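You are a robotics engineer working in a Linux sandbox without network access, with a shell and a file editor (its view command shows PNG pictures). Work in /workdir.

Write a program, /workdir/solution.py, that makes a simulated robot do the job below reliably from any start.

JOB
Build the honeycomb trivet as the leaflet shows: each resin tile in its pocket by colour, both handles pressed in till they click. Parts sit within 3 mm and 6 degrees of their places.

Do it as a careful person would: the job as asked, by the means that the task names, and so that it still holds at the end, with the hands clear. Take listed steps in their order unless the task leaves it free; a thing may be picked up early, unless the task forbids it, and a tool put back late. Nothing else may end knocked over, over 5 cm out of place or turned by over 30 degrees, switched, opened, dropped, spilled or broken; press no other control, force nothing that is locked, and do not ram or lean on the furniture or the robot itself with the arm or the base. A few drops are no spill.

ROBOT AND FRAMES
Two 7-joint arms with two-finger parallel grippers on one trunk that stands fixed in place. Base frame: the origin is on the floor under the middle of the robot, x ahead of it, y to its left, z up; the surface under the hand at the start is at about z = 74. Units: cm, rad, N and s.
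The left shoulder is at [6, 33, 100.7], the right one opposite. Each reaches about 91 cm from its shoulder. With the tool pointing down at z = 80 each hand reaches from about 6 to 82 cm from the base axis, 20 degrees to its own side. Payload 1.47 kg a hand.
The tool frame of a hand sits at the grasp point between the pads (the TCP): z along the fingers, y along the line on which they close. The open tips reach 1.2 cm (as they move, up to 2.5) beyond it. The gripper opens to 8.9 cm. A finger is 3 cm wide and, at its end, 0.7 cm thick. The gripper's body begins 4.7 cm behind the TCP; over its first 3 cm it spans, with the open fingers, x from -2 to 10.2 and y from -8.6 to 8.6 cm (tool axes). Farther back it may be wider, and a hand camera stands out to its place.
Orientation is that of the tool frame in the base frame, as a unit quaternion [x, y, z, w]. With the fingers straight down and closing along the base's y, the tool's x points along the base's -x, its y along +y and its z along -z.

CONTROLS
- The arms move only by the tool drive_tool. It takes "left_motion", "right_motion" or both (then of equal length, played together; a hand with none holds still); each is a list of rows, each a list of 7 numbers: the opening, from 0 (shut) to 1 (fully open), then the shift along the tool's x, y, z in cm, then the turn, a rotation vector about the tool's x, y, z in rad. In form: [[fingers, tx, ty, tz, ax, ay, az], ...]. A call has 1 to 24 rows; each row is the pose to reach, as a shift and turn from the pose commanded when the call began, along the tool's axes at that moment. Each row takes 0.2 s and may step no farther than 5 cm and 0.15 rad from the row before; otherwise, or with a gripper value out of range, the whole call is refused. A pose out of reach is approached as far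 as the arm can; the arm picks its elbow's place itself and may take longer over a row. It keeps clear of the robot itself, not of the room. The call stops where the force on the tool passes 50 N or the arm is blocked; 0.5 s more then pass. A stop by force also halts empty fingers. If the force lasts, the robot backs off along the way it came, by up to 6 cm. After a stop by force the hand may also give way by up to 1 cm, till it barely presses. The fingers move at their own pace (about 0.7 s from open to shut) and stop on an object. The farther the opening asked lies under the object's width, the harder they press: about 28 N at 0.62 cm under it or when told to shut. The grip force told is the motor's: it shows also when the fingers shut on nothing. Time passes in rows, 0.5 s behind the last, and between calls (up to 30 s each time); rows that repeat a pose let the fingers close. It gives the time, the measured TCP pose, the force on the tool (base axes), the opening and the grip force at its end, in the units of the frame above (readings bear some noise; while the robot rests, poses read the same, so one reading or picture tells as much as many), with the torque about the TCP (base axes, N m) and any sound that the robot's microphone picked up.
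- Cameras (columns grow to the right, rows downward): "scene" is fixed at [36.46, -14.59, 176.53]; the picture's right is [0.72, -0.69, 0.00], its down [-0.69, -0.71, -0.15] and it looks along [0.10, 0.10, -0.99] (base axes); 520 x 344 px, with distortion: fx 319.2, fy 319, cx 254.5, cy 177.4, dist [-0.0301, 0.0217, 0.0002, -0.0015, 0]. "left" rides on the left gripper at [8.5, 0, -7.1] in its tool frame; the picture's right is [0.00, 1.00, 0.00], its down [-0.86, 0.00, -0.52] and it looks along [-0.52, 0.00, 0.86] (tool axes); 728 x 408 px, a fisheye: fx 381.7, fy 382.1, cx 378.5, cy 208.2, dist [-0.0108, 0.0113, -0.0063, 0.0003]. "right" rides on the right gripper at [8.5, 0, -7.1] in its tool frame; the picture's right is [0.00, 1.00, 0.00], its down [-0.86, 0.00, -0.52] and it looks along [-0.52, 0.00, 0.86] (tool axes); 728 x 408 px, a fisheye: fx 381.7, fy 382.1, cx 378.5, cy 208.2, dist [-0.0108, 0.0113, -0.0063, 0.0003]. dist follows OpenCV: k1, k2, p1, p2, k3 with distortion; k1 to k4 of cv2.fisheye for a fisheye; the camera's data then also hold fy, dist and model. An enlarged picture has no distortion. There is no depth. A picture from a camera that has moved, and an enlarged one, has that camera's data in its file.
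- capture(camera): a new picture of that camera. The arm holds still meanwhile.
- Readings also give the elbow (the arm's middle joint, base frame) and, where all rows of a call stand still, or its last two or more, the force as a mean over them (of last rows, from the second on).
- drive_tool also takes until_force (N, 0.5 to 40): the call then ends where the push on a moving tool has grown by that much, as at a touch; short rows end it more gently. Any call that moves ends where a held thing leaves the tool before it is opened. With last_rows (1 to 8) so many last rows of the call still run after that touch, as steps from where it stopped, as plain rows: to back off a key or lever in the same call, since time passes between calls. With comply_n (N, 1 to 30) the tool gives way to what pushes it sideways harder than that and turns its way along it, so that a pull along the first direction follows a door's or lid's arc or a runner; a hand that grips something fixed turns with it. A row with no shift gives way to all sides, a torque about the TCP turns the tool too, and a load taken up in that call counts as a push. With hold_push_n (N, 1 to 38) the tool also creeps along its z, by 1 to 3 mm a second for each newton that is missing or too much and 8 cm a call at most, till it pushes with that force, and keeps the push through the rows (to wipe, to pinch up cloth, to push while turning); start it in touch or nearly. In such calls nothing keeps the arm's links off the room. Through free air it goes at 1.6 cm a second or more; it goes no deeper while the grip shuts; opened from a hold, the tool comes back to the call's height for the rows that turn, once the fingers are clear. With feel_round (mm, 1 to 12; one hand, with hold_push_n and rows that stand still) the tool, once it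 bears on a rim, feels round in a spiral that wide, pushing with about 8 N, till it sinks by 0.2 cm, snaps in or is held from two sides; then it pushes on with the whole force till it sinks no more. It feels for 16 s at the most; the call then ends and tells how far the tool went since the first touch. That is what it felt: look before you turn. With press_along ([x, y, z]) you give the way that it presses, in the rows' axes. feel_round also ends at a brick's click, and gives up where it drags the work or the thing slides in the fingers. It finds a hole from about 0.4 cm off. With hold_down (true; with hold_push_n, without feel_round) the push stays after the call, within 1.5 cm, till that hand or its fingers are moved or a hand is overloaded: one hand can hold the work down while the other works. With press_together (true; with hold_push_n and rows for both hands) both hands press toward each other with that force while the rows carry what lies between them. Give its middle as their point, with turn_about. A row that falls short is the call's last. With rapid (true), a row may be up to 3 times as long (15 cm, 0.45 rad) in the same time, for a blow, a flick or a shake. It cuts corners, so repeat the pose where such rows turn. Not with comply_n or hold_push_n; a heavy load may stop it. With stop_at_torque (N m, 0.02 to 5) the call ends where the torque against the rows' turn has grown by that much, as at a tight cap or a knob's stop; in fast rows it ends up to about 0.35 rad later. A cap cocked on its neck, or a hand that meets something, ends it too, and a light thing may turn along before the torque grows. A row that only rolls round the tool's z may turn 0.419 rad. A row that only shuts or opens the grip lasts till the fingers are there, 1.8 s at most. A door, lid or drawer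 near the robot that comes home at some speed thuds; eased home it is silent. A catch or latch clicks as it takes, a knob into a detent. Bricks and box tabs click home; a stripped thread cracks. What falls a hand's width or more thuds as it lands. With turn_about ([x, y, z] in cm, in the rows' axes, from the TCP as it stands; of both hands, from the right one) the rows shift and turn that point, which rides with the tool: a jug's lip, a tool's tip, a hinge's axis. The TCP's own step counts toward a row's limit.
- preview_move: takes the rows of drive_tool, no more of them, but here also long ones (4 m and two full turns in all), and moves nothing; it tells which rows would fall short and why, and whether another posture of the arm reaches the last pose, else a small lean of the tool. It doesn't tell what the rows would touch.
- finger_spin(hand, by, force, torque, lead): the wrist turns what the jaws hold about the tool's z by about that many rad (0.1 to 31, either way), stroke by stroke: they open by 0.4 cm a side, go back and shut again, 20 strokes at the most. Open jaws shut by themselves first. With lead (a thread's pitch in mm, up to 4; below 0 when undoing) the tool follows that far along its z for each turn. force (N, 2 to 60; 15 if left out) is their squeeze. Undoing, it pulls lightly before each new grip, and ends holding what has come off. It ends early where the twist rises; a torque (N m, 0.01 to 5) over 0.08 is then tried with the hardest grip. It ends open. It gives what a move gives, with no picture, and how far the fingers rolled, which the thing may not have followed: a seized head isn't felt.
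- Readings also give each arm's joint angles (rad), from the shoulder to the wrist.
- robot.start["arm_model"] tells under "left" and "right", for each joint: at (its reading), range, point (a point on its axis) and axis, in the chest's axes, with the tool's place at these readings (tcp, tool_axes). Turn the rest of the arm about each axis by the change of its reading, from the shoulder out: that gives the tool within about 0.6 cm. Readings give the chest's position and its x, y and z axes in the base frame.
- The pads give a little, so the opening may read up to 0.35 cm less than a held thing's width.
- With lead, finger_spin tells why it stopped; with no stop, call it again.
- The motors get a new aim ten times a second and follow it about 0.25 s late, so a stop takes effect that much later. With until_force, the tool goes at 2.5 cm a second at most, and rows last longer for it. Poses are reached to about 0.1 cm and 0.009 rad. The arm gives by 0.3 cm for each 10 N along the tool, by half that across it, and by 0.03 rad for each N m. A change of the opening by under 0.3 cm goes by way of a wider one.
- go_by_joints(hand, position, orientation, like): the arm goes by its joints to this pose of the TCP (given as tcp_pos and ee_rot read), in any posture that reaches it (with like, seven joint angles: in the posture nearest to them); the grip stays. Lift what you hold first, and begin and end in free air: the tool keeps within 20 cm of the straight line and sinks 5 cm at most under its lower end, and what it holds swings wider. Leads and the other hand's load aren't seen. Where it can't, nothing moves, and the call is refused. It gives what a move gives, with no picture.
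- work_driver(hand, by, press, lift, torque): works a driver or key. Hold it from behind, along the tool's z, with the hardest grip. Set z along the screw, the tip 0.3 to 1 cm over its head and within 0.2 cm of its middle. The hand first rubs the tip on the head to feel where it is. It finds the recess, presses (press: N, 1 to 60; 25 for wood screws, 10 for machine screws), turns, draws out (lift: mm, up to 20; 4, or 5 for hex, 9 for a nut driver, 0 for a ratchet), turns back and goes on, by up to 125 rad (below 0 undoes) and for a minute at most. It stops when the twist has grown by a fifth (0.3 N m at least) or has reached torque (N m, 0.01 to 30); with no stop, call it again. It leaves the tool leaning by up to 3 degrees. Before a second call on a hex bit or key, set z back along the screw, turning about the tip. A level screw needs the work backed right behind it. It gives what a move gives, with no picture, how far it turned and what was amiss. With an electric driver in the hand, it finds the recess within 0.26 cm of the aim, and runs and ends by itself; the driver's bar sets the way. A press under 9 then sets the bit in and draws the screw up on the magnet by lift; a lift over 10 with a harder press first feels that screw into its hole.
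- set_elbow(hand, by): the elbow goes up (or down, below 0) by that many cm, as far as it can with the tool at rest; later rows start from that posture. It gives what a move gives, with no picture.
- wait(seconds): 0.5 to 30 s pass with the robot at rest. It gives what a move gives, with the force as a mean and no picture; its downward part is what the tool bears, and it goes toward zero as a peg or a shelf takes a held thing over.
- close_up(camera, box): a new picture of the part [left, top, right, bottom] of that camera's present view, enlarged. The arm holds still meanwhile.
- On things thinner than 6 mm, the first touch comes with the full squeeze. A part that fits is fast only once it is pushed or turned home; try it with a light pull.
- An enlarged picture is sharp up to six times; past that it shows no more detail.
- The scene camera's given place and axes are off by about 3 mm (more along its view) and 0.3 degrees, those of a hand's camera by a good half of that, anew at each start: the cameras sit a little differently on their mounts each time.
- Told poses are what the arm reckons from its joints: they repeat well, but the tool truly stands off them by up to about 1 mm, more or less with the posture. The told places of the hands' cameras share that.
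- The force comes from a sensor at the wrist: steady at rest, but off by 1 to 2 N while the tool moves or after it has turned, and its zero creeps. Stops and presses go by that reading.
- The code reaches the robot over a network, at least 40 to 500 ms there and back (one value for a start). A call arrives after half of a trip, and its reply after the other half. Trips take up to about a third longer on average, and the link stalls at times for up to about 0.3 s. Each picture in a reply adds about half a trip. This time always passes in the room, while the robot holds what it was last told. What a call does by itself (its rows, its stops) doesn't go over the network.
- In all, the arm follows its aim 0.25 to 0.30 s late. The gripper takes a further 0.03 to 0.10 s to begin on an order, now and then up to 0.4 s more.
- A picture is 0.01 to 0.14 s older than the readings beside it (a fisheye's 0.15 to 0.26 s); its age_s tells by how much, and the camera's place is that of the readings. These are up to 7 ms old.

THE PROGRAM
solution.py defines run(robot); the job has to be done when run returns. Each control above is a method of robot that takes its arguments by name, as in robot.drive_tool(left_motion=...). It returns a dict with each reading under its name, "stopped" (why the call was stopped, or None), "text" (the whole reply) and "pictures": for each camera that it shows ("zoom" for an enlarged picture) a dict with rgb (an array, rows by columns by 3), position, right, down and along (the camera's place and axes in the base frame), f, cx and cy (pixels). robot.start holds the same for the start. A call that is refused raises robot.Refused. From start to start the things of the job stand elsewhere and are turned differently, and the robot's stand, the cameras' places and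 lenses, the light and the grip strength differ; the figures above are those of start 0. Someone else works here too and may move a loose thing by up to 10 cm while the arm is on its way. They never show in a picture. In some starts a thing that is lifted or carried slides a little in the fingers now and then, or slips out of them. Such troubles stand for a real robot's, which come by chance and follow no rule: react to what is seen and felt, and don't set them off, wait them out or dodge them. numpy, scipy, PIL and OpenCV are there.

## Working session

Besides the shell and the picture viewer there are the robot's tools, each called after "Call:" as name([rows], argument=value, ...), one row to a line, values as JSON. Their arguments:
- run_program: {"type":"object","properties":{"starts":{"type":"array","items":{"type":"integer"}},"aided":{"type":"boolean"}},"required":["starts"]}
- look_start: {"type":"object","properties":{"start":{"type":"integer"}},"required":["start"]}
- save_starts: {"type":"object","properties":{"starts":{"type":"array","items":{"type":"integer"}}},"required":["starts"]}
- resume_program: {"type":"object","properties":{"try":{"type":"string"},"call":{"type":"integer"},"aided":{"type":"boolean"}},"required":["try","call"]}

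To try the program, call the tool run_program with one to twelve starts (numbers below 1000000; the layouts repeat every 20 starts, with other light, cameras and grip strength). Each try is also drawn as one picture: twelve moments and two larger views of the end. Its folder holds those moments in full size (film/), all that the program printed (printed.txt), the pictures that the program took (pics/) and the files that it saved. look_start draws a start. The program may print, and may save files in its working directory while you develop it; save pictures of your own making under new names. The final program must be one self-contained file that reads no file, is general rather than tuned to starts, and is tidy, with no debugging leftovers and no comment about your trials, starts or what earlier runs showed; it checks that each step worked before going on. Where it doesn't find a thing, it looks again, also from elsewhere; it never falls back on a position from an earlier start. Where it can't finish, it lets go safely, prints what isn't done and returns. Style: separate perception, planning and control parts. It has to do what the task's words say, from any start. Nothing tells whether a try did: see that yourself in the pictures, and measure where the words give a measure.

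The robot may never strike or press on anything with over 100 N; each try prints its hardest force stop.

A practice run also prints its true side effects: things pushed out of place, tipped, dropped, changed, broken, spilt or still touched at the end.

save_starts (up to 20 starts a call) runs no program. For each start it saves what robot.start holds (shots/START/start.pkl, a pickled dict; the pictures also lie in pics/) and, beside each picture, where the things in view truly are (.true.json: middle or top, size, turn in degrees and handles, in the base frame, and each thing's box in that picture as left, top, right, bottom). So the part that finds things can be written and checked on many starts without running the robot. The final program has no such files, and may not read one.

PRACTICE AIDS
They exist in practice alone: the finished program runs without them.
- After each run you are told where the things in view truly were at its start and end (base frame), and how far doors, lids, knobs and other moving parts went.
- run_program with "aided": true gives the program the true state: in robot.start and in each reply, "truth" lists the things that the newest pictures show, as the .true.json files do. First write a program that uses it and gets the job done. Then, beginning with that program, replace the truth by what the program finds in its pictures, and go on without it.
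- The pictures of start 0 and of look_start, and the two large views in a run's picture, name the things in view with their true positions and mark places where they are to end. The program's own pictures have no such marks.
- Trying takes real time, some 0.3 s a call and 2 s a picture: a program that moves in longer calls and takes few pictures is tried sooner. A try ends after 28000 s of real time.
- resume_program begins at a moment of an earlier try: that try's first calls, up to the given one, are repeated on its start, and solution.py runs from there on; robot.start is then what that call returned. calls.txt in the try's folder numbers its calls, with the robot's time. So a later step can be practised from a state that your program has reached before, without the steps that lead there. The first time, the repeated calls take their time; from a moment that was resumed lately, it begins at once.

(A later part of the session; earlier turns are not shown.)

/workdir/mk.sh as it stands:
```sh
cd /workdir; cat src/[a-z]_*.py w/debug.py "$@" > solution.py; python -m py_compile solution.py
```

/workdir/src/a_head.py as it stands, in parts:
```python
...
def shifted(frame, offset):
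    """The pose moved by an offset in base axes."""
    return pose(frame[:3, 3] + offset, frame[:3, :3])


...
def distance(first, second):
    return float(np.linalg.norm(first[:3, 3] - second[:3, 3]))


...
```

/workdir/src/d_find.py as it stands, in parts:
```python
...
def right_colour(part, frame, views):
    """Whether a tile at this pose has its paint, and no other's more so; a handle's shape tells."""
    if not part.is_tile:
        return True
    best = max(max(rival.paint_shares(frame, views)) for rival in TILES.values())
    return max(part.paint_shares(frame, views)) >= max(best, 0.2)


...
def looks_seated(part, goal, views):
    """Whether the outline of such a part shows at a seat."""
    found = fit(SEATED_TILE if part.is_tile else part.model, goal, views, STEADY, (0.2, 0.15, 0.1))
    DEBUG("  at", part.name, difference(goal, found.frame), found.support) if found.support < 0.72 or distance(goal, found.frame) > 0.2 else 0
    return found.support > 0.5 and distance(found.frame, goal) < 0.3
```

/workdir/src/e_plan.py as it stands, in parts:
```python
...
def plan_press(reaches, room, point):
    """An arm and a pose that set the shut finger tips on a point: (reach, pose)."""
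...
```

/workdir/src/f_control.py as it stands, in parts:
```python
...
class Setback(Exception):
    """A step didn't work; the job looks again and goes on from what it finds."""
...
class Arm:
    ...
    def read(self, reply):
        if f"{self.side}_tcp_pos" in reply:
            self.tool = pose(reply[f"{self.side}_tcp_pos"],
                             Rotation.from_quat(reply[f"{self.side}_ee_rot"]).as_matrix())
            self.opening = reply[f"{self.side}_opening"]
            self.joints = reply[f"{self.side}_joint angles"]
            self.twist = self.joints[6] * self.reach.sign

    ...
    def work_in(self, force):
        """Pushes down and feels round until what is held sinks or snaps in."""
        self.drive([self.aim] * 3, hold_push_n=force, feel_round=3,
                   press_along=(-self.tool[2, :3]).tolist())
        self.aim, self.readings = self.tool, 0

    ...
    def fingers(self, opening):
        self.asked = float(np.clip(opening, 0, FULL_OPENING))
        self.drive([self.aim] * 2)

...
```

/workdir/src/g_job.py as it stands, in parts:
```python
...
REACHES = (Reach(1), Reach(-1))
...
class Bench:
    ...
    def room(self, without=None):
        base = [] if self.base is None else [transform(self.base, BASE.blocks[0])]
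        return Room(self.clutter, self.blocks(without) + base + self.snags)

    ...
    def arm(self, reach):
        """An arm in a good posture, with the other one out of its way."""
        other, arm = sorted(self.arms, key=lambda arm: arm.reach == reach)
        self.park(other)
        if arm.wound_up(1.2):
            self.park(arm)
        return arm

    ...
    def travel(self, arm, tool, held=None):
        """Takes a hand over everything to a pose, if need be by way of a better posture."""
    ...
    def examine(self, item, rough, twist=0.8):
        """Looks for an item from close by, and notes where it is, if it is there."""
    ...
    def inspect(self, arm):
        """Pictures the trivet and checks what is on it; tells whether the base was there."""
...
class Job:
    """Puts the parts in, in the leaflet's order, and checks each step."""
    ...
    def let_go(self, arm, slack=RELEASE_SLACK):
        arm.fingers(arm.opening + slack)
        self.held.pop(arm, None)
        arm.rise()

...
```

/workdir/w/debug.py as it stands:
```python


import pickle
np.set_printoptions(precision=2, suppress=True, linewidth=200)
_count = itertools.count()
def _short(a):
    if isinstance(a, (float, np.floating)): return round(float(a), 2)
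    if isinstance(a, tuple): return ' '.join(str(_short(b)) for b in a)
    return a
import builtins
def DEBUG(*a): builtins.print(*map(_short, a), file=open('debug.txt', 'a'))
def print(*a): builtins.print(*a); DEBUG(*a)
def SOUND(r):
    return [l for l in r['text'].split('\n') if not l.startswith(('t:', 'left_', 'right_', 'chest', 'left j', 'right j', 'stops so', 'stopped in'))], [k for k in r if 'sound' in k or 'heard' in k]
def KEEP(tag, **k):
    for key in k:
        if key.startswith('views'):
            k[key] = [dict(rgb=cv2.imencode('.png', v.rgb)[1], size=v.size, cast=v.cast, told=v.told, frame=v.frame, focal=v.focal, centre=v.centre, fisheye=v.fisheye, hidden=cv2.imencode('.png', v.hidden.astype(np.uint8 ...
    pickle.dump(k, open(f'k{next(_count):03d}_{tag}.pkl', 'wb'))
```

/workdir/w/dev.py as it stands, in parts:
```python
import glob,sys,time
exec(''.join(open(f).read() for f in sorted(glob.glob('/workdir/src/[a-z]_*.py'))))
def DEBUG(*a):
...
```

View /tmp/a.png

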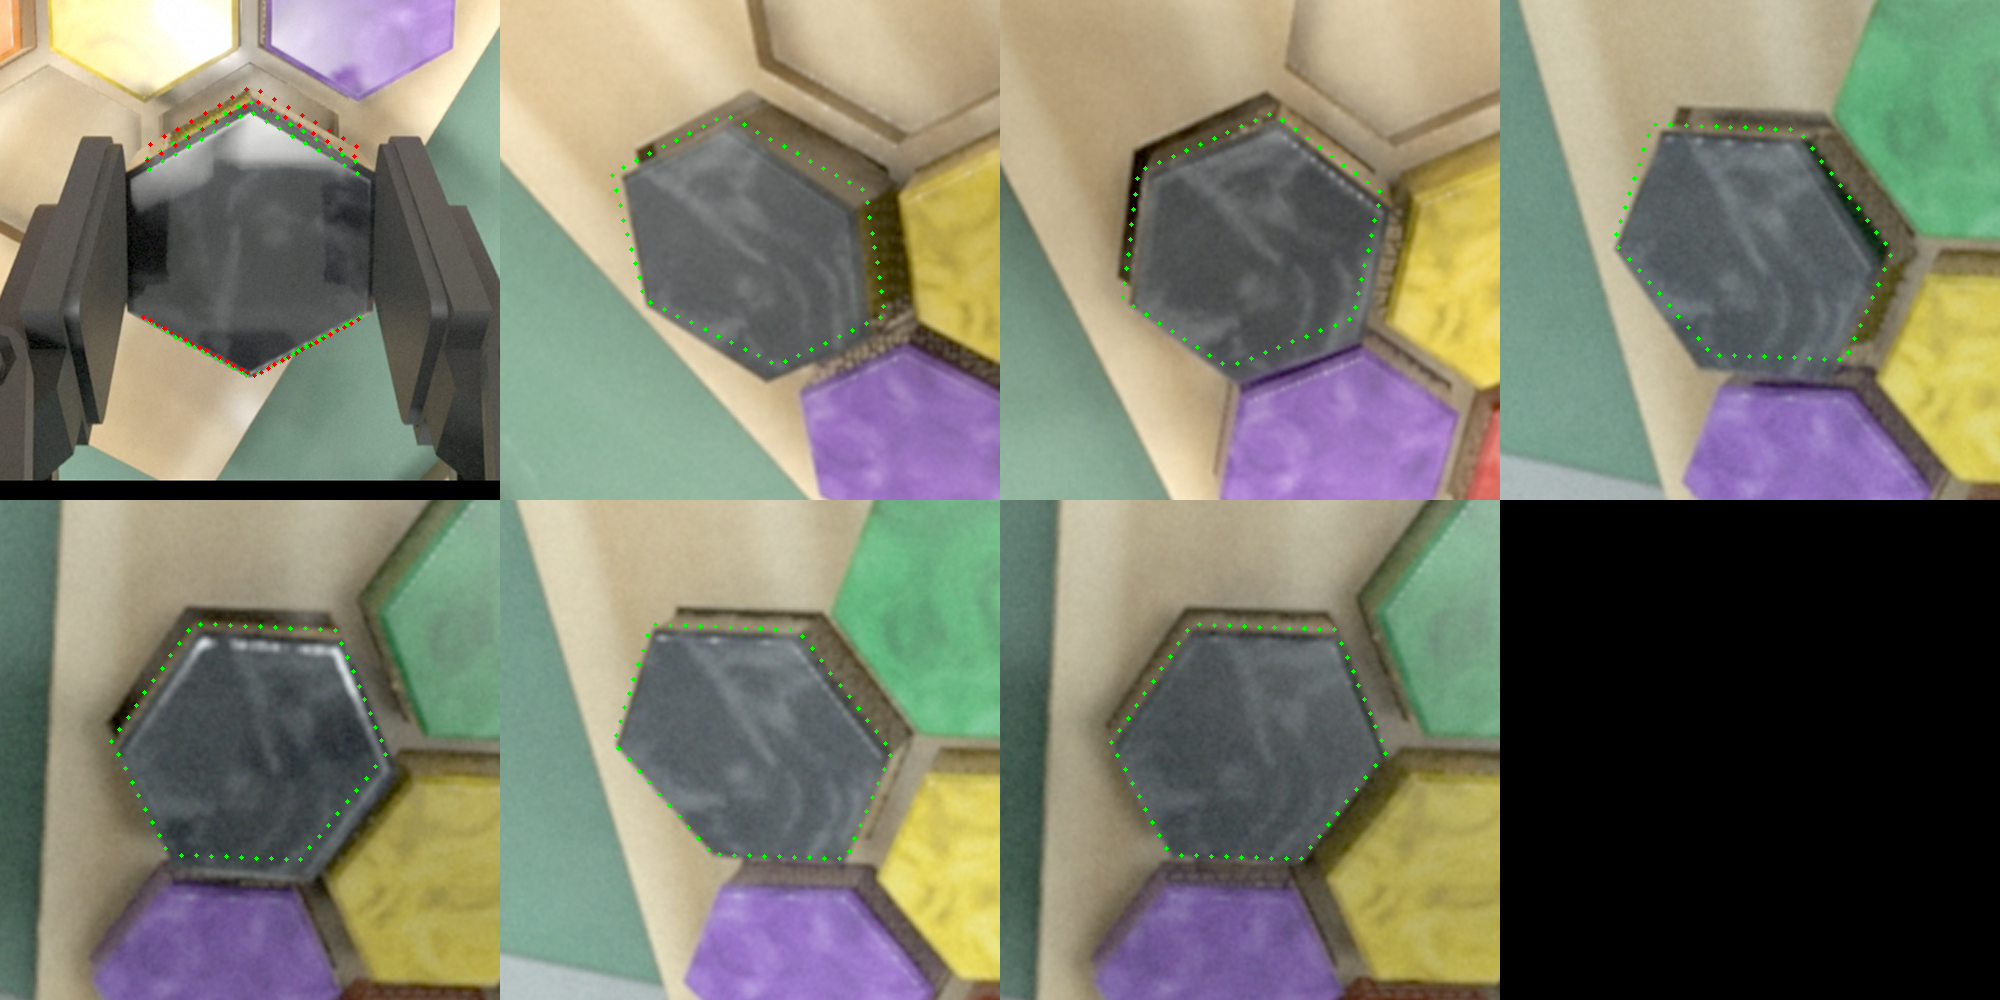

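```bash
cd /workdir; for r in runs/01[2346]_*; do [ -f $r/debug.txt ] && awk -v r=$r '/^>/{n++; cur=$2" "$3" "$(NF-2)} /^Setback/{ if (c++<5) print r, n, cur, substr($0,10,70)}' $r/debug.txt; done; echo; for r in runs/01[346]_*; do [ -f $r/debug.txt ] && python - $r <<'E'
import sys,re
n=0
for l in open(sys.argv[1]+'/debug.txt'):
    if l[0]=='>': n+=1; cur=l.strip()
    if l.startswith(' held'):
        v=[float(x) for x in re.search(r'\[(.*)\]',l).group(1).split()]
        if max(map(abs,v[:3]))>.25 or max(map(abs,v[3:]))>.05: print(sys.argv[1],n,cur,l.strip())
E
done; sed -n '/> purple/,/> black/p' runs/014_start219/debug.txt
```

```text
runs/013_start105 2 orange tile 0.31 the orange tile isn't where it was.
runs/013_start105 6 purple tile 0.0 the right hand's move ended early: stopped in row 8 (right hand): the 
runs/013_start107 3 blue tile 0.0 the right hand's move ended early: stopped in row 3 (right hand): the 
runs/013_start107 7 green tile 0.23 the right hand's move ended early: stopped in row 7 (right hand): the 
runs/013_start107 8 green tile 0.21 the left hand's move ended early: stopped in row 4 (left hand): the he
runs/013_start118 1 yellow tile 0.0 the left hand's move ended early: stopped in row 1 (left hand): the he
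runs/014_start203 2 orange tile 0.0 stopped in row 8 (left hand): the held thing left the tool.
runs/014_start203 3 orange tile 0.0 stopped in row 1 (left hand): the held thing left the tool.
runs/014_start203 5 blue tile 0.01 the blue tile isn't where it was.
runs/014_start209 1 yellow tile 0.01 stopped in row 5 (left hand): the held thing left the tool.
runs/014_start209 2 yellow tile 0.0 stopped in row 5 (left hand): the held thing left the tool.
runs/014_start209 3 yellow tile 0.01 the yellow tile isn't where it was.
runs/014_start209 5 orange tile 0.0 stopped in row 5 (right hand): the held thing left the tool.
runs/014_start215   the base wasn't found.
runs/014_start215   the base wasn't found.
runs/014_start215   the right hand fell short.
runs/014_start215   the right hand fell short.
runs/014_start215   the right hand fell short.
runs/014_start219 5 purple tile 0.0 stopped in row 9 (left hand): the held thing left the tool.
runs/016_start204 1 yellow tile 0.0 the fingers missed the yellow tile.
runs/016_start204 2 yellow tile 0.0 stopped in row 5 (left hand): the held thing left the tool.
runs/016_start313 6 black tile 0.59 stopped in row 5 (right hand): the held thing left the tool.

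runs/013_start107 3 > blue tile right lean 0.0 0.0 0.19 held [-0.03  0.04 -0.37 -0.   -0.    0.  ] 0.98 18
runs/014_start203 12 > handle right lean 0.0 0.0 0.15 held [ 0.02 -0.01 -0.9  -0.    0.   -0.01] 0.97 8
runs/014_start209 13 > handle right lean 0.0 0.0 0.66 held [-0.11  0.02  0.27  0.   -0.22 -0.01] 1.0 8
runs/014_start209 13 > handle right lean 0.0 0.0 0.66 held [ 0.07  0.01 -0.58  0.    0.21  0.  ] 1.0 8
runs/014_start217 6 > black tile right lean 0.01 0.0 0.31 held [ 0.02  0.02 -0.49  0.01  0.    0.  ] 0.98 19
runs/014_start219 2 > orange tile left lean 0.0 0.0 0.31 held [-0.04 -0.07 -0.37  0.    0.   -0.  ] 1.0 18
runs/014_start219 7 > black tile right lean 0.0 0.0 0.31 held [-0.09 -0.01 -0.54 -0.    0.01 -0.  ] 0.98 19
runs/016_start204 6 > red tile left lean 0.0 0.0 0.31 held [-0.07 -0.07 -0.47  0.01 -0.    0.  ] 1.0 19
runs/016_start308 5 > purple tile left lean 0.38 0.0 0.62 held [-0.03  0.26  0.04 -0.06  0.01 -0.01] 1.0 19
runs/016_start311 8 > handle left lean 0.54 0.0 0.36 held [-0.03 -0.28  0.2   0.01 -0.01 -0.  ] 0.92 13
runs/016_start313 7 > black tile right lean 0.42 0.0 2.92 held [ 0.07  0.34 -0.58  0.04  0.    0.  ] 0.91 20
> purple tile left lean 0.0 0.0 0.31
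 pre [-0.16  0.09  0.03 -0.    0.    0.01] 0.95 32
 grip 4.79 [-0.04 -0.04 -0.05]
  ~ drive_tool None stopped in row 9 (left hand): the held thing left the tool; the commanded pose is now the measured one
Setback: stopped in row 9 (left hand): the held thing left the tool.
 base [ 0.01 -0.01 -0.01] 0.93 265
  at purple tile [-0.05 -0.01  0.05  0.   -0.    0.02] 0.41
purple tile True [47.04 -0.46 78.62] 0.0 0.96 [1. 1.]
> purple tile left lean 0.0 0.0 0.31
 pre [-0.01  0.04 -0.05 -0.   -0.   -0.  ] 0.96 32
 grip 4.79 [ 0.05  0.02 -0.01]
 held [-0.05  0.14  0.05  0.    0.    0.  ] 1.0 17
 base [-0.05 -0.02 -0.  ] 0.98 96
 in [ 0.02  0.02 -0.04  0.    0.    0.  ] 0.0
 base [0.04 0.04 0.  ] 1.0 245
> black tile right lean 0.0 0.0 0.31
```

```bash
cd /workdir; cat > w/ed.py <<'E'
def sub(f,a,b):
    f='/workdir/src/'+{'A':'a_head','B':'b_shapes','C':'c_view','D':'d_find','P':'e_plan','F':'f_control','G':'g_job'}[f]+'.py'
    s=open(f).read(); assert s.count(a)==1,(f,a,s.count(a)); open(f,'w').write(s.replace(a,b))
E
cd w; python - <<'E'
from ed import sub
sub('D','''def looks_seated(part, goal, views):
    """Whether the outline of such a part shows at a seat."""''','''def looks_seated(part, goal, views, share):
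    """Whether at least this share of such a part's outline shows at a seat."""''')
sub('D','return found.support > 0.5 and distance(found.frame, goal) < 0.3','return found.support > share and distance(found.frame, goal) < 0.3')
sub('G','''            if looks_seated(item.part, goal, views) and (item.home or right_colour(item.part, goal, views)):
''','''            if (looks_seated(item.part, goal, views, 0.5 if item.home else 0.66)
                    and (item.home or right_colour(item.part, goal, views))):
''')
sub('G','''        on_floor = abs(arm.tool[2, 3] - tool[2, 3]) < 0.2
        item.seat = seat
        self.let_go(arm)
        item.home = on_floor if item.part.is_tile else self.rig.clicked
''','''        item.seat = seat
        self.let_go(arm)
        item.home = not item.part.is_tile and self.rig.clicked
''')
sub('G','''        goal = self.bench.base @ item.seat
        plan = plan_press(REACHES, self.bench.room(item), (*item.frame[:2, 3], goal[2, 3]))
''','''        def excess():
            return arm.tool[2, 3] - tool[2, 3]

        goal = self.bench.base @ item.seat
        reaches = [arm.reach for arm in sorted(self.rig.arms, key=lambda arm: distance(arm.tool, goal))]
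        plan = plan_press(reaches, self.bench.room(item), (*item.frame[:2, 3], goal[2, 3]))
''')
sub('G','''        if arm.tool[2, 3] - tool[2, 3] > 0.15:
            askew''','''        on_rim = excess() > FLUSH
        if on_rim:
            askew''')
sub('G','''        if arm.tool[2, 3] - tool[2, 3] > 0.15:
            arm.work_in(6)''','''        if excess() > FLUSH:
            arm.work_in(6)''')
sub('G','''        on_floor = -0.45 < arm.tool[2, 3] - tool[2, 3] < 0.15
''','''        on_floor = -3 * FLUSH < excess() <= FLUSH
''')
sub('G','''        if on_floor:
            self.bench.inspect(arm)
        else:
            self.bench.examine(item, goal)
''','''        if not on_floor:
            self.bench.examine(item, goal)
        elif on_rim:
            self.bench.inspect(arm)
''')
sub('G','TRIES = 10              # steps and setbacks for each part\n','TRIES = 12              # steps and setbacks for each part\n')
sub('G','''SEARCHES = 4            # in a row that don't find the base
''','''SEARCHES = 4            # in a row that don't find the base
FLUSH = 0.15            # a tile that is felt to stand higher than this isn't in its pocket
''')
E
cat > probe31.py <<'E'

_put_in = Job.put_in
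_state = dict(n=0, tiles=0)
def _faulty(self, arm, item, seat):
    rng = _state.setdefault('rng', np.random.default_rng(int(abs(self.bench.base[0, 3]) * 1e4) % 100000))
    if not item.part.is_tile and not _state.get(id(item)):
        _state[id(item)] = 1
        goal = self.bench.base @ seat
        kind = rng.choice(['rack', 'mid', 'tiles', 'seat'])
        here = item.frame[:3, 3]
        to = dict(rack=here + [rng.uniform(-1.5, 1.5), rng.uniform(-1.5, 1.5), 0], mid=(here + goal[:3, 3]) / 2, tiles=0.5 * self.bench.base[:3, 3] + 0.5 * goal[:3, 3], seat=0.1 * here + 0.9 * goal[:3, 3])[kind]
        tool = shifted(arm.aim, [*(to - here)[:2], 0 if kind == 'rack' else max(84.5 - here[2], 0)])
        print("INJECT", kind, to)
        self.bench.travel(arm, tool, item)
        keep = arm.asked
        arm.fingers(arm.opening + 0.8); arm.fingers(keep)
        raise Setback("injected drop")
    return _put_in(self, arm, item, seat)
Job.put_in = _faulty
E
cd ..; sh mk.sh w/probe31.py; (nohup sh -c 'for i in $(seq 1 60); do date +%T; free -m | sed -n 2p; sleep 30; done' > /tmp/mem.log 2>&1 &)
```

```text
(no output)
```

Call:
run_program(starts=[400,401,403,406,409,410,417,418])

```text
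start 400: the program ran to its end; ended at 1178 s after 614 calls; force stops 0; side effects: none; picture: runs/017_start400/film.png
truly, at the start (base frame, cm): trivet base middle [50.5, -5.6, 75.3], turned 163.0 degrees; red resin tile middle [73.1, 9.9, 75.9], turned -91.0 degrees; blue resin tile middle [61.2, -24.6, 75.9], turned 129.0 degrees; orange resin tile middle [56.6, 22.3, 75.9], turned 29.0 degrees; green resin tile middle [45.2, 13.9, 75.0], turned 176.0 degrees; black resin tile middle [70.8, -11.9, 75.0], turned 72.0 degrees; purple resin tile middle [46.4, -27.0, 75.0], turned -98.0 degrees; yellow resin tile middle [62.3, 13.2, 75.9], turned -79.0 degrees; walnut handle middle [66.8, 22.0, 77.1], turned -90.0 degrees; walnut handle middle [66.8, -34.0, 77.1], turned -90.0 degrees; four-tile board middle [62.3, 17.5, 74.9], turned -90.0 degrees; three-tile board middle [62.3, -29.5, 74.9], turned -90.0 degrees; orange t-shirt middle [65.3, 38.3, 77.1], its own corners (two of the hem, then the upper outer ends) [[62.0, 37.3, 74.7], [64.9, 36.8, 74.1], [71.5, 29.9, 74.1], [62.9, 48.2, 74.2]], the middle of its top edge [70.0, 41.0, 74.2], 21% lying open
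truly, at the end (base frame, cm): trivet base middle [50.5, -5.6, 75.3], turned 163.0 degrees; red resin tile middle [45.3, -4.1, 76.9], turned 103.0 degrees; blue resin tile middle [46.5, -9.3, 76.9], turned 163.0 degrees; orange resin tile middle [51.7, -11.1, 76.9], turned 43.0 degrees; green resin tile middle [55.8, -7.3, 76.9], turned 161.0 degrees; black resin tile middle [54.6, -1.9, 76.9], turned 43.0 degrees; purple resin tile middle [49.3, -0.2, 76.9], turned 43.0 degrees; yellow resin tile middle [50.5, -5.7, 76.9], turned -78.0 degrees; walnut handle middle [40.3, -2.4, 77.9], turned -17.0 degrees; walnut handle middle [60.7, -8.8, 77.9], turned -18.0 degrees; orange t-shirt middle [65.3, 38.3, 77.1], its own corners (two of the hem, then the upper outer ends) [[62.0, 37.3, 74.7], [64.9, 36.8, 74.1], [71.5, 29.9, 74.1], [62.9, 48.2, 74.2]], the middle of its top edge [70.0, 41.0, 74.2], 21% lying open; pink polishing cloth middle [69.7, -50.2, 76.5], its own corners [[72.6, -60.1, 74.7], [63.9, -56.0, 74.7], [64.2, -40.9, 75.1], [72.1, -44.1, 74.5]], 30% lying open; laundry basket middle [74.0, -50.5, 79.0], turned -90.0 degrees; three-tile board middle [62.3, -29.5, 74.9], turned -90.0 degrees
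Setback: stopped in row 5 (left hand): the held thing left the tool.
Setback: the blue tile isn't where it was.
Setback: stopped in row 5 (right hand): the held thing left the tool.
INJECT seat [ 61.27 -11.31  80.2 ]
Setback: injected drop.
INJECT mid [53.5   9.93 81.68]
Setback: injected drop.
The trivet is built.

start 401: the program ran to its end; ended at 1138 s after 618 calls; force stops 0; side effects: none; picture: runs/017_start401/film.png
truly, at the start (base frame, cm): trivet base middle [53.8, -4.0, 75.3], turned -170.0 degrees; red resin tile middle [67.2, 11.5, 75.0], turned 8.0 degrees; blue resin tile middle [49.1, -22.4, 75.9], turned -10.0 degrees; orange resin tile middle [37.1, 29.7, 75.0], turned 15.0 degrees; green resin tile middle [35.9, 16.0, 75.0], turned -97.0 degrees; black resin tile middle [66.0, -20.2, 75.9], turned -107.0 degrees; purple resin tile middle [34.3, -22.3, 75.0], turned 19.0 degrees; yellow resin tile middle [58.0, 20.9, 75.9], turned 146.0 degrees; walnut handle middle [61.8, 27.0, 77.1], turned -90.0 degrees; walnut handle middle [61.8, -29.0, 77.1], turned -90.0 degrees; three-tile board middle [57.3, -24.5, 74.9], turned -90.0 degrees; pink polishing cloth middle [64.7, -45.2, 76.5], its own corners [[67.6, -55.1, 74.7], [58.9, -51.0, 74.7], [59.2, -35.9, 75.1], [67.1, -39.1, 74.5]], 30% lying open; laundry basket middle [69.0, -45.5, 79.0], turned -90.0 degrees; four-tile board middle [57.3, 22.5, 74.9], turned -90.0 degrees; blue polishing cloth middle [73.6, -45.5, 76.4], its own corners [[75.3, -40.0, 74.5], [68.4, -36.6, 74.5], [69.3, -52.5, 74.5], [79.1, -55.1, 74.7]], 31% lying open; orange t-shirt middle [60.3, 43.3, 77.1], its own corners (two of the hem, then the upper outer ends) [[57.0, 42.3, 74.7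], [59.9, 41.8, 74.1], [66.5, 34.9, 74.1], [57.9, 53.2, 74.2]], the middle of its top edge [65.0, 46.0, 74.2], 21% lying open
truly, at the end (base frame, cm): trivet base middle [53.8, -4.0, 75.3], turned -170.0 degrees; red resin tile middle [48.5, -5.0, 76.9], turned 130.0 degrees; blue resin tile middle [51.9, -9.2, 76.9], turned 70.0 degrees; orange resin tile middle [57.4, -8.2, 76.9], turned 129.0 degrees; green resin tile middle [59.3, -3.1, 76.9], turned -111.0 degrees; black resin tile middle [55.8, 1.1, 76.9], turned 10.0 degrees; purple resin tile middle [50.3, 0.2, 76.9], turned -110.0 degrees; yellow resin tile middle [53.9, -4.0, 76.9], turned 130.0 degrees; walnut handle middle [64.4, -2.2, 77.9], turned -170.0 degrees; walnut handle middle [43.3, -5.9, 77.9], turned -170.0 degrees; orange t-shirt middle [60.3, 43.3, 77.1], its own corners (two of the hem, then the upper outer ends) [[57.0, 42.3, 74.7], [59.9, 41.8, 74.1], [66.5, 34.9, 74.1], [57.9, 53.2, 74.2]], the middle of its top edge [65.0, 46.0, 74.2], 21% lying open; pink polishing cloth middle [66.4, -48.7, 76.4], its own corners [[69.8, -58.5, 74.6], [61.0, -54.8, 74.6], [60.5, -39.7, 75.1], [68.2, -42.6, 74.5]], 29% lying open; laundry basket middle [70.8, -48.8, 79.0], turned -87.0 degrees
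INJECT rack [ 62.98 -30.26  83.47]
Setback: injected drop.
Setback: the handle isn't where it was.
Setback: the handle isn't where it was.
INJECT tiles [59.13 -3.02 78.21]
Setback: injected drop.
Setback: the handle wouldn't go in.
The trivet is built.

start 403: the program ran to its end; ended at 979 s after 562 calls; force stops 0; side effects: none; picture: runs/017_start403/film.png
truly, at the start (base frame, cm): trivet base middle [56.9, -6.6, 75.3], turned -19.0 degrees; red resin tile middle [71.0, 13.2, 75.9], turned -90.0 degrees; blue resin tile middle [62.1, -23.8, 75.9], turned -67.0 degrees; orange resin tile middle [43.3, 25.6, 75.0], turned 19.0 degrees; green resin tile middle [52.0, 12.6, 75.9], turned -113.0 degrees; black resin tile middle [71.0, -25.2, 75.9], turned -107.0 degrees; purple resin tile middle [42.6, -27.3, 75.0], turned -178.0 degrees; yellow resin tile middle [63.3, 13.1, 75.9], turned -79.0 degrees; walnut handle middle [65.3, 22.3, 76.8], turned 149.0 degrees; walnut handle middle [68.4, -34.0, 76.8], turned 130.0 degrees; four-tile board middle [62.3, 17.5, 74.9], turned -90.0 degrees; three-tile board middle [62.3, -29.5, 74.9], turned -90.0 degrees; orange t-shirt middle [65.3, 38.3, 77.1], its own corners (two of the hem, then the upper outer ends) [[62.0, 37.3, 74.7], [64.9, 36.8, 74.1], [71.5, 29.9, 74.1], [62.9, 48.2, 74.2]], the middle of its top edge [70.0, 41.0, 74.2], 21% lying open
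truly, at the end (base frame, cm): trivet base middle [56.9, -6.6, 75.3], turned -19.0 degrees; red resin tile middle [62.1, -8.4, 76.9], turned -79.0 degrees; blue resin tile middle [61.0, -2.9, 76.9], turned -19.0 degrees; orange resin tile middle [55.8, -1.2, 76.9], turned -19.0 degrees; green resin tile middle [51.6, -4.8, 76.9], turned -139.0 degrees; black resin tile middle [52.8, -10.2, 76.9], turned -19.0 degrees; purple resin tile middle [58.0, -11.9, 76.9], turned 161.0 degrees; yellow resin tile middle [56.9, -6.6, 76.9], turned -79.0 degrees; walnut handle middle [67.0, -10.0, 77.9], turned -19.0 degrees; walnut handle middle [46.7, -3.1, 77.9], turned -19.0 degrees; jig jaw middle [54.2, 56.7, 74.6], turned 90.0 degrees; jig jaw middle [62.5, 57.4, 74.6], turned -90.0 degrees; orange t-shirt middle [65.3, 38.3, 77.1], its own corners (two of the hem, then the upper outer ends) [[62.0, 37.3, 74.7], [64.9, 36.8, 74.1], [71.5, 29.9, 74.1], [62.9, 48.2, 74.2]], the middle of its top edge [70.0, 41.0, 74.2], 21% lying open; pink polishing cloth middle [69.7, -50.2, 76.5], its own corners [[72.6, -60.1, 74.7], [63.9, -56.0, 74.7], [64.2, -40.9, 75.1], [72.1, -44.1, 74.5]], 30% lying open; laundry basket middle [74.0, -50.5, 79.0], turned -90.0 degrees; three-tile board middle [62.3, -29.5, 74.9], turned -90.0 degrees
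Setback: stopped in row 5 (left hand): the held thing left the tool.
INJECT rack [ 69.08 -34.85  83.26]
Setback: injected drop.
Setback: the handle isn't where it was.
Setback: stopped in row 5 (right hand): the held thing left the tool.
INJECT mid [66.15  6.08 81.53]
Setback: injected drop.
The trivet is built.

start 406: the program ran to its end; ended at 1347 s after 869 calls; force stops 0; side effects: none; picture: runs/017_start406/film.png
truly, at the start (base frame, cm): trivet base middle [64.5, -5.0, 75.3], turned -1.0 degrees; red resin tile middle [77.3, 12.8, 75.9], turned -123.0 degrees; blue resin tile middle [67.7, -26.9, 75.9], turned 78.0 degrees; orange resin tile middle [51.1, 28.7, 75.0], turned -17.0 degrees; green resin tile middle [46.1, 12.2, 75.0], turned 99.0 degrees; black resin tile middle [76.2, -24.9, 75.9], turned -105.0 degrees; purple resin tile middle [58.8, -20.9, 75.7], turned -77.0 degrees; yellow resin tile middle [67.3, 13.2, 75.9], turned -79.0 degrees; walnut handle middle [69.7, 23.0, 76.4], turned -177.0 degrees; walnut handle middle [72.3, -33.8, 77.1], turned -88.0 degrees; four-tile board middle [67.3, 17.5, 74.9], turned -90.0 degrees
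truly, at the end (base frame, cm): trivet base middle [64.4, -5.0, 75.3], turned -1.0 degrees; red resin tile middle [70.0, -5.1, 76.9], turned -121.0 degrees; blue resin tile middle [67.3, -0.3, 76.9], turned 179.0 degrees; orange resin tile middle [61.8, -0.3, 76.9], turned 0.0 degrees; green resin tile middle [58.9, -4.9, 76.9], turned 120.0 degrees; black resin tile middle [61.7, -9.7, 76.9], turned -60.0 degrees; purple resin tile middle [67.1, -9.8, 76.9], turned -121.0 degrees; yellow resin tile middle [64.5, -5.1, 76.9], turned -60.0 degrees; walnut handle middle [53.7, -4.9, 77.9], turned 180.0 degrees; walnut handle middle [83.4, -7.3, 79.3], turned -90.0 degrees; jig jaw middle [59.2, 56.7, 74.6], turned 90.0 degrees; jig jaw middle [67.5, 57.4, 74.6], turned -90.0 degrees; orange t-shirt middle [70.3, 38.3, 77.1], its own corners (two of the hem, then the upper outer ends) [[67.0, 37.3, 74.7], [69.9, 36.8, 74.1], [76.5, 29.9, 74.1], [67.9, 48.2, 74.2]], the middle of its top edge [75.0, 41.0, 74.2], 21% lying open; pink polishing cloth middle [74.7, -50.3, 76.5], its own corners [[77.7, -60.2, 74.7], [69.0, -56.1, 74.7], [69.1, -41.0, 75.1], [77.1, -44.2, 74.5]], 30% lying open
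INJECT seat [74.93 -8.02 80.21]
Setback: injected drop.
Setback: the handle isn't where it was.
Setback: the handle wasn't found.
Setback: the handle wasn't found.
Setback: the handle wasn't found.
Not in place: handle.

start 409: the program ran to its end; ended at 936 s after 556 calls; force stops 0; side effects: none; picture: runs/017_start409/film.png
truly, at the start (base frame, cm): trivet base middle [49.9, -3.8, 75.3], turned 178.0 degrees; red resin tile middle [71.0, 18.2, 75.9], turned -90.0 degrees; blue resin tile middle [61.4, -22.8, 75.9], turned 44.0 degrees; orange resin tile middle [36.6, 18.0, 75.0], turned 44.0 degrees; green resin tile middle [45.5, 11.4, 75.0], turned -166.0 degrees; black resin tile middle [69.8, -5.4, 75.0], turned -16.0 degrees; purple resin tile middle [50.9, -26.9, 75.9], turned 123.0 degrees; yellow resin tile middle [62.5, 17.3, 75.9], turned 22.0 degrees; walnut handle middle [66.8, 27.0, 77.1], turned -90.0 degrees; walnut handle middle [67.2, -29.2, 77.1], turned -86.0 degrees; four-tile board middle [62.3, 22.5, 74.9], turned -90.0 degrees; orange t-shirt middle [65.3, 43.3, 77.1], its own corners (two of the hem, then the upper outer ends) [[62.0, 42.3, 74.7], [64.9, 41.8, 74.1], [71.5, 34.9, 74.1], [62.9, 53.2, 74.2]], the middle of its top edge [70.0, 46.0, 74.2], 21% lying open; three-tile board middle [62.4, -25.0, 74.9], turned -86.0 degrees
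truly, at the end (base frame, cm): trivet base middle [49.9, -3.8, 75.3], turned 178.0 degrees; red resin tile middle [44.4, -3.6, 76.9], turned -62.0 degrees; blue resin tile middle [47.0, -8.4, 76.9], turned 118.0 degrees; orange resin tile middle [52.5, -8.5, 76.9], turned 58.0 degrees; green resin tile middle [55.3, -3.9, 76.9], turned 178.0 degrees; black resin tile middle [52.8, 0.9, 76.9], turned -2.0 degrees; purple resin tile middle [47.3, 1.0, 76.9], turned 118.0 degrees; yellow resin tile middle [49.9, -3.8, 76.9], turned -1.0 degrees; walnut handle middle [39.2, -3.5, 77.9], turned -1.0 degrees; walnut handle middle [60.5, -4.1, 77.9], turned 178.0 degrees; jig jaw middle [62.5, 62.4, 74.6], turned -90.0 degrees; orange t-shirt middle [65.3, 43.3, 77.1], its own corners (two of the hem, then the upper outer ends) [[62.0, 42.3, 74.7], [64.9, 41.8, 74.1], [71.5, 34.9, 74.1], [62.9, 53.2, 74.2]], the middle of its top edge [70.0, 46.0, 74.2], 21% lying open; pink polishing cloth middle [69.7, -45.2, 76.5], its own corners [[72.6, -55.1, 74.7], [63.9, -51.0, 74.7], [64.2, -35.9, 75.1], [72.1, -39.1, 74.5]], 30% lying open; clamp knob middle [70.0, 62.0, 75.0], turned 90.0 degrees; laundry basket middle [74.0, -45.5, 79.0], turned -90.0 degrees
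Setback: the fingers missed the orange tile.
Setback: stopped in row 3 (left hand): the held thing left the tool.
INJECT seat [61.26 -6.53 80.19]
Setback: stopped in row 7 (right hand): the held thing left the tool.
INJECT rack [66.31 27.61 83.43]
Setback: injected drop.
The trivet is built.

start 410: the program ran to its end; ended at 1873 s after 1092 calls; force stops 0; side effects: none; picture: runs/017_start410/film.png
truly, at the start (base frame, cm): trivet base middle [43.6, -2.0, 75.3], turned 166.0 degrees; red resin tile middle [66.0, 18.2, 75.9], turned -90.0 degrees; blue resin tile middle [57.2, -20.2, 75.9], turned -73.0 degrees; orange resin tile middle [44.3, 31.5, 75.6], turned 134.0 degrees; green resin tile middle [38.1, 15.6, 75.0], turned -99.0 degrees; black resin tile middle [65.9, -19.8, 75.9], turned -104.0 degrees; purple resin tile middle [45.4, -24.4, 75.9], turned 27.0 degrees; yellow resin tile middle [58.4, 22.0, 75.9], turned -96.0 degrees; walnut handle middle [61.8, 27.0, 77.1], turned -90.0 degrees; walnut handle middle [61.2, -26.0, 76.8], turned 97.0 degrees; three-tile board middle [57.4, -24.5, 74.9], turned -87.0 degrees; pink polishing cloth middle [64.7, -45.2, 76.5], its own corners [[67.6, -55.1, 74.7], [58.9, -51.0, 74.7], [59.2, -35.9, 75.1], [67.1, -39.1, 74.5]], 30% lying open; laundry basket middle [69.0, -45.5, 79.0], turned -90.0 degrees; blue polishing cloth middle [73.6, -45.5, 76.4], its own corners [[75.3, -40.0, 74.5], [68.4, -36.6, 74.5], [69.3, -52.5, 74.5], [79.1, -55.1, 74.7]], 31% lying open; four-tile board middle [57.3, 22.5, 74.9], turned -90.0 degrees; trivet leaflet middle [85.3, -6.2, 87.3], turned -95.0 degrees
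truly, at the end (base frame, cm): trivet base middle [43.6, -2.0, 75.3], turned 166.0 degrees; red resin tile middle [38.3, -0.7, 76.9], turned -74.0 degrees; blue resin tile middle [39.8, -5.9, 76.9], turned -15.0 degrees; orange resin tile middle [45.1, -7.4, 76.9], turned -134.0 degrees; green resin tile middle [48.9, -3.4, 76.9], turned -75.0 degrees; black resin tile middle [47.5, 2.0, 76.9], turned -14.0 degrees; purple resin tile middle [42.1, 3.3, 76.9], turned 166.0 degrees; yellow resin tile middle [43.6, -2.1, 76.9], turned -75.0 degrees; walnut handle middle [30.5, 3.6, 76.8], turned 166.0 degrees; walnut handle middle [53.9, -4.7, 77.9], turned 166.0 degrees; jig jaw middle [49.2, 61.6, 74.6], turned 90.0 degrees; orange t-shirt middle [60.3, 43.3, 77.1], its own corners (two of the hem, then the upper outer ends) [[57.0, 42.3, 74.7], [59.9, 41.8, 74.1], [66.5, 34.9, 74.1], [57.9, 53.2, 74.2]], the middle of its top edge [65.0, 46.0, 74.2], 21% lying open; jig jaw middle [57.5, 62.4, 74.6], turned -90.0 degrees; pink polishing cloth middle [64.7, -45.2, 76.5], its own corners [[67.6, -55.1, 74.7], [58.9, -51.0, 74.7], [59.2, -35.9, 75.1], [67.1, -39.1, 74.5]], 30% lying open; clamp knob middle [65.0, 62.0, 75.0], turned 90.0 degrees; laundry basket middle [69.0, -45.5, 79.0], turned -90.0 degrees
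INJECT seat [36.09  3.3  80.2 ]
Setback: injected drop.
Setback: no hand gets at the handle.
Setback: no hand gets at the handle.
Setback: no hand gets at the handle.
Setback: no hand gets at the handle.
Setback: no hand gets at the handle.
Setback: no hand gets at the handle.
Setback: no hand gets at the handle.
Setback: no hand gets at the handle.
Setback: no hand gets at the handle.
Setback: no hand gets at the handle.
Setback: no hand gets at the handle.
INJECT seat [54.7  -6.78 80.16]
Setback: injected drop.
Not in place: handle.

start 417: the program ran to its end; ended at 1402 s after 739 calls; force stops 0; side effects: none; picture: runs/017_start417/film.png
truly, at the start (base frame, cm): trivet base middle [42.2, -8.5, 75.3], turned 1.0 degrees; red resin tile middle [67.8, 7.1, 75.5], turned 9.0 degrees; blue resin tile middle [57.3, -25.2, 75.9], turned -76.0 degrees; orange resin tile middle [45.9, 26.2, 75.7], turned 163.0 degrees; green resin tile middle [43.0, 13.6, 75.5], turned -47.0 degrees; black resin tile middle [66.0, -25.2, 75.9], turned -107.0 degrees; purple resin tile middle [52.7, -32.4, 75.9], turned -86.0 degrees; yellow resin tile middle [58.2, 16.2, 75.9], turned 138.0 degrees; walnut handle middle [61.8, 22.0, 77.1], turned -90.0 degrees; walnut handle middle [61.8, -34.0, 77.1], turned -90.0 degrees; three-tile board middle [57.3, -29.5, 74.9], turned -90.0 degrees; four-tile board middle [57.3, 17.5, 74.9], turned -90.0 degrees; pink polishing cloth middle [64.7, -50.2, 76.5], its own corners [[67.6, -60.1, 74.7], [58.9, -56.0, 74.7], [59.2, -40.9, 75.1], [67.1, -44.1, 74.5]], 30% lying open; orange t-shirt middle [60.3, 38.3, 77.1], its own corners (two of the hem, then the upper outer ends) [[57.0, 37.3, 74.7], [59.9,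 36.8, 74.1], [66.5, 29.9, 74.1], [57.9, 48.2, 74.2]], the middle of its top edge [65.0, 41.0, 74.2], 21% lying open; laundry basket middle [69.0, -50.5, 79.0], turned -90.0 degrees; blue polishing cloth middle [73.6, -50.5, 76.4], its own corners [[75.3, -45.0, 74.5], [68.4, -41.6, 74.5], [69.3, -57.5, 74.5], [79.1, -60.1, 74.7]], 31% lying open
truly, at the end (base frame, cm): trivet base middle [42.2, -8.5, 75.3], turned 1.0 degrees; red resin tile middle [47.7, -8.5, 76.9], turned 61.0 degrees; blue resin tile middle [44.9, -3.7, 76.9], turned 1.0 degrees; orange resin tile middle [39.4, -3.9, 76.9], turned -179.0 degrees; green resin tile middle [36.8, -8.6, 76.9], turned 61.0 degrees; black resin tile middle [39.6, -13.3, 76.9], turned 1.0 degrees; purple resin tile middle [45.1, -13.2, 76.9], turned 1.0 degrees; yellow resin tile middle [42.2, -8.6, 76.9], turned 121.0 degrees; walnut handle middle [31.5, -8.7, 77.9], turned 1.0 degrees; walnut handle middle [52.9, -8.3, 77.9], turned 1.0 degrees; jig jaw middle [49.2, 56.6, 74.6], turned 90.0 degrees; jig jaw middle [57.5, 57.4, 74.6], turned -90.0 degrees; pink polishing cloth middle [64.7, -50.2, 76.5], its own corners [[67.6, -60.1, 74.7], [58.9, -56.0, 74.7], [59.2, -40.9, 75.1], [67.1, -44.1, 74.5]], 30% lying open; orange t-shirt middle [60.3, 38.3, 77.1], its own corners (two of the hem, then the upper outer ends) [[57.0, 37.3, 74.7], [59.9, 36.8, 74.1], [66.5, 29.9, 74.1], [57.9, 48.2, 74.2]], the middle of its top edge [65.0, 41.0, 74.2], 21% lying open; clamp knob middle [65.0, 57.0, 75.0], turned 90.0 degrees; laundry basket middle [69.0, -50.5, 79.0], turned -90.0 degrees
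Setback: stopped in row 5 (right hand): the held thing left the tool.
INJECT tiles [47.64 -8.3  78.25]
Setback: injected drop.
INJECT rack [62.31 23.13 83.56]
Setback: injected drop.
Setback: stopped in row 13 (left hand): the held thing left the tool.
Setback: stopped in row 8 (left hand): the held thing left the tool.
The trivet is built.

start 418: the program ran to its end; ended at 2382 s after 1204 calls; force stops 0; side effects: none; picture: runs/017_start418/film.png
truly, at the start (base frame, cm): trivet base middle [64.5, 4.1, 75.3], turned -95.0 degrees; red resin tile middle [75.4, 25.0, 75.9], turned -59.0 degrees; blue resin tile middle [67.7, -15.1, 75.9], turned -78.0 degrees; orange resin tile middle [60.7, 32.2, 75.9], turned 74.0 degrees; green resin tile middle [46.8, 22.4, 75.0], turned -115.0 degrees; black resin tile middle [76.4, -15.3, 75.9], turned -109.0 degrees; purple resin tile middle [55.5, -20.0, 75.9], turned 167.0 degrees; yellow resin tile middle [67.3, 23.2, 75.9], turned -79.0 degrees; walnut handle middle [71.8, 32.0, 77.1], turned -90.0 degrees; walnut handle middle [72.0, -24.0, 77.1], turned -92.0 degrees; three-tile board middle [67.6, -19.4, 74.9], turned -92.0 degrees; four-tile board middle [67.3, 27.5, 74.9], turned -90.0 degrees; orange t-shirt middle [70.3, 48.3, 77.1], its own corners (two of the hem, then the upper outer ends) [[67.0, 47.3, 74.7], [69.9, 46.8, 74.1], [76.5, 39.9, 74.1], [67.9, 58.2, 74.2]], the middle of its top edge [75.0, 51.0, 74.2], 21% lying open
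truly, at the end (base frame, cm): trivet base middle [64.5, 4.1, 75.3], turned -95.0 degrees; red resin tile middle [64.0, -1.4, 76.9], turned -155.0 degrees; blue resin tile middle [69.0, 1.0, 76.9], turned -95.0 degrees; orange resin tile middle [69.5, 6.5, 76.9], turned 145.0 degrees; green resin tile middle [65.0, 9.7, 76.9], turned -95.0 degrees; black resin tile middle [59.9, 7.3, 76.9], turned 25.0 degrees; purple resin tile middle [59.5, 1.9, 76.9], turned -155.0 degrees; yellow resin tile middle [64.6, 4.2, 76.9], turned -95.0 degrees; walnut handle middle [65.5, 14.8, 77.9], turned 85.0 degrees; walnut handle middle [63.5, -6.5, 77.9], turned -95.0 degrees; jig jaw middle [59.2, 66.7, 74.6], turned 90.0 degrees; orange t-shirt middle [70.3, 48.3, 77.1], its own corners (two of the hem, then the upper outer ends) [[67.0, 47.3, 74.7], [69.9, 46.8, 74.1], [76.5, 39.9, 74.1], [67.9, 58.2, 74.2]], the middle of its top edge [75.0, 51.0, 74.2], 21% lying open; jig jaw middle [67.5, 67.4, 74.6], turned -90.0 degrees
Setback: no hand gets at the green tile.
INJECT rack [ 70.85 -23.78  83.49]
Setback: injected drop.
INJECT tiles [65.14  9.43 78.12]
Setback: injected drop.
Not in place: yellow tile, blue tile.
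```

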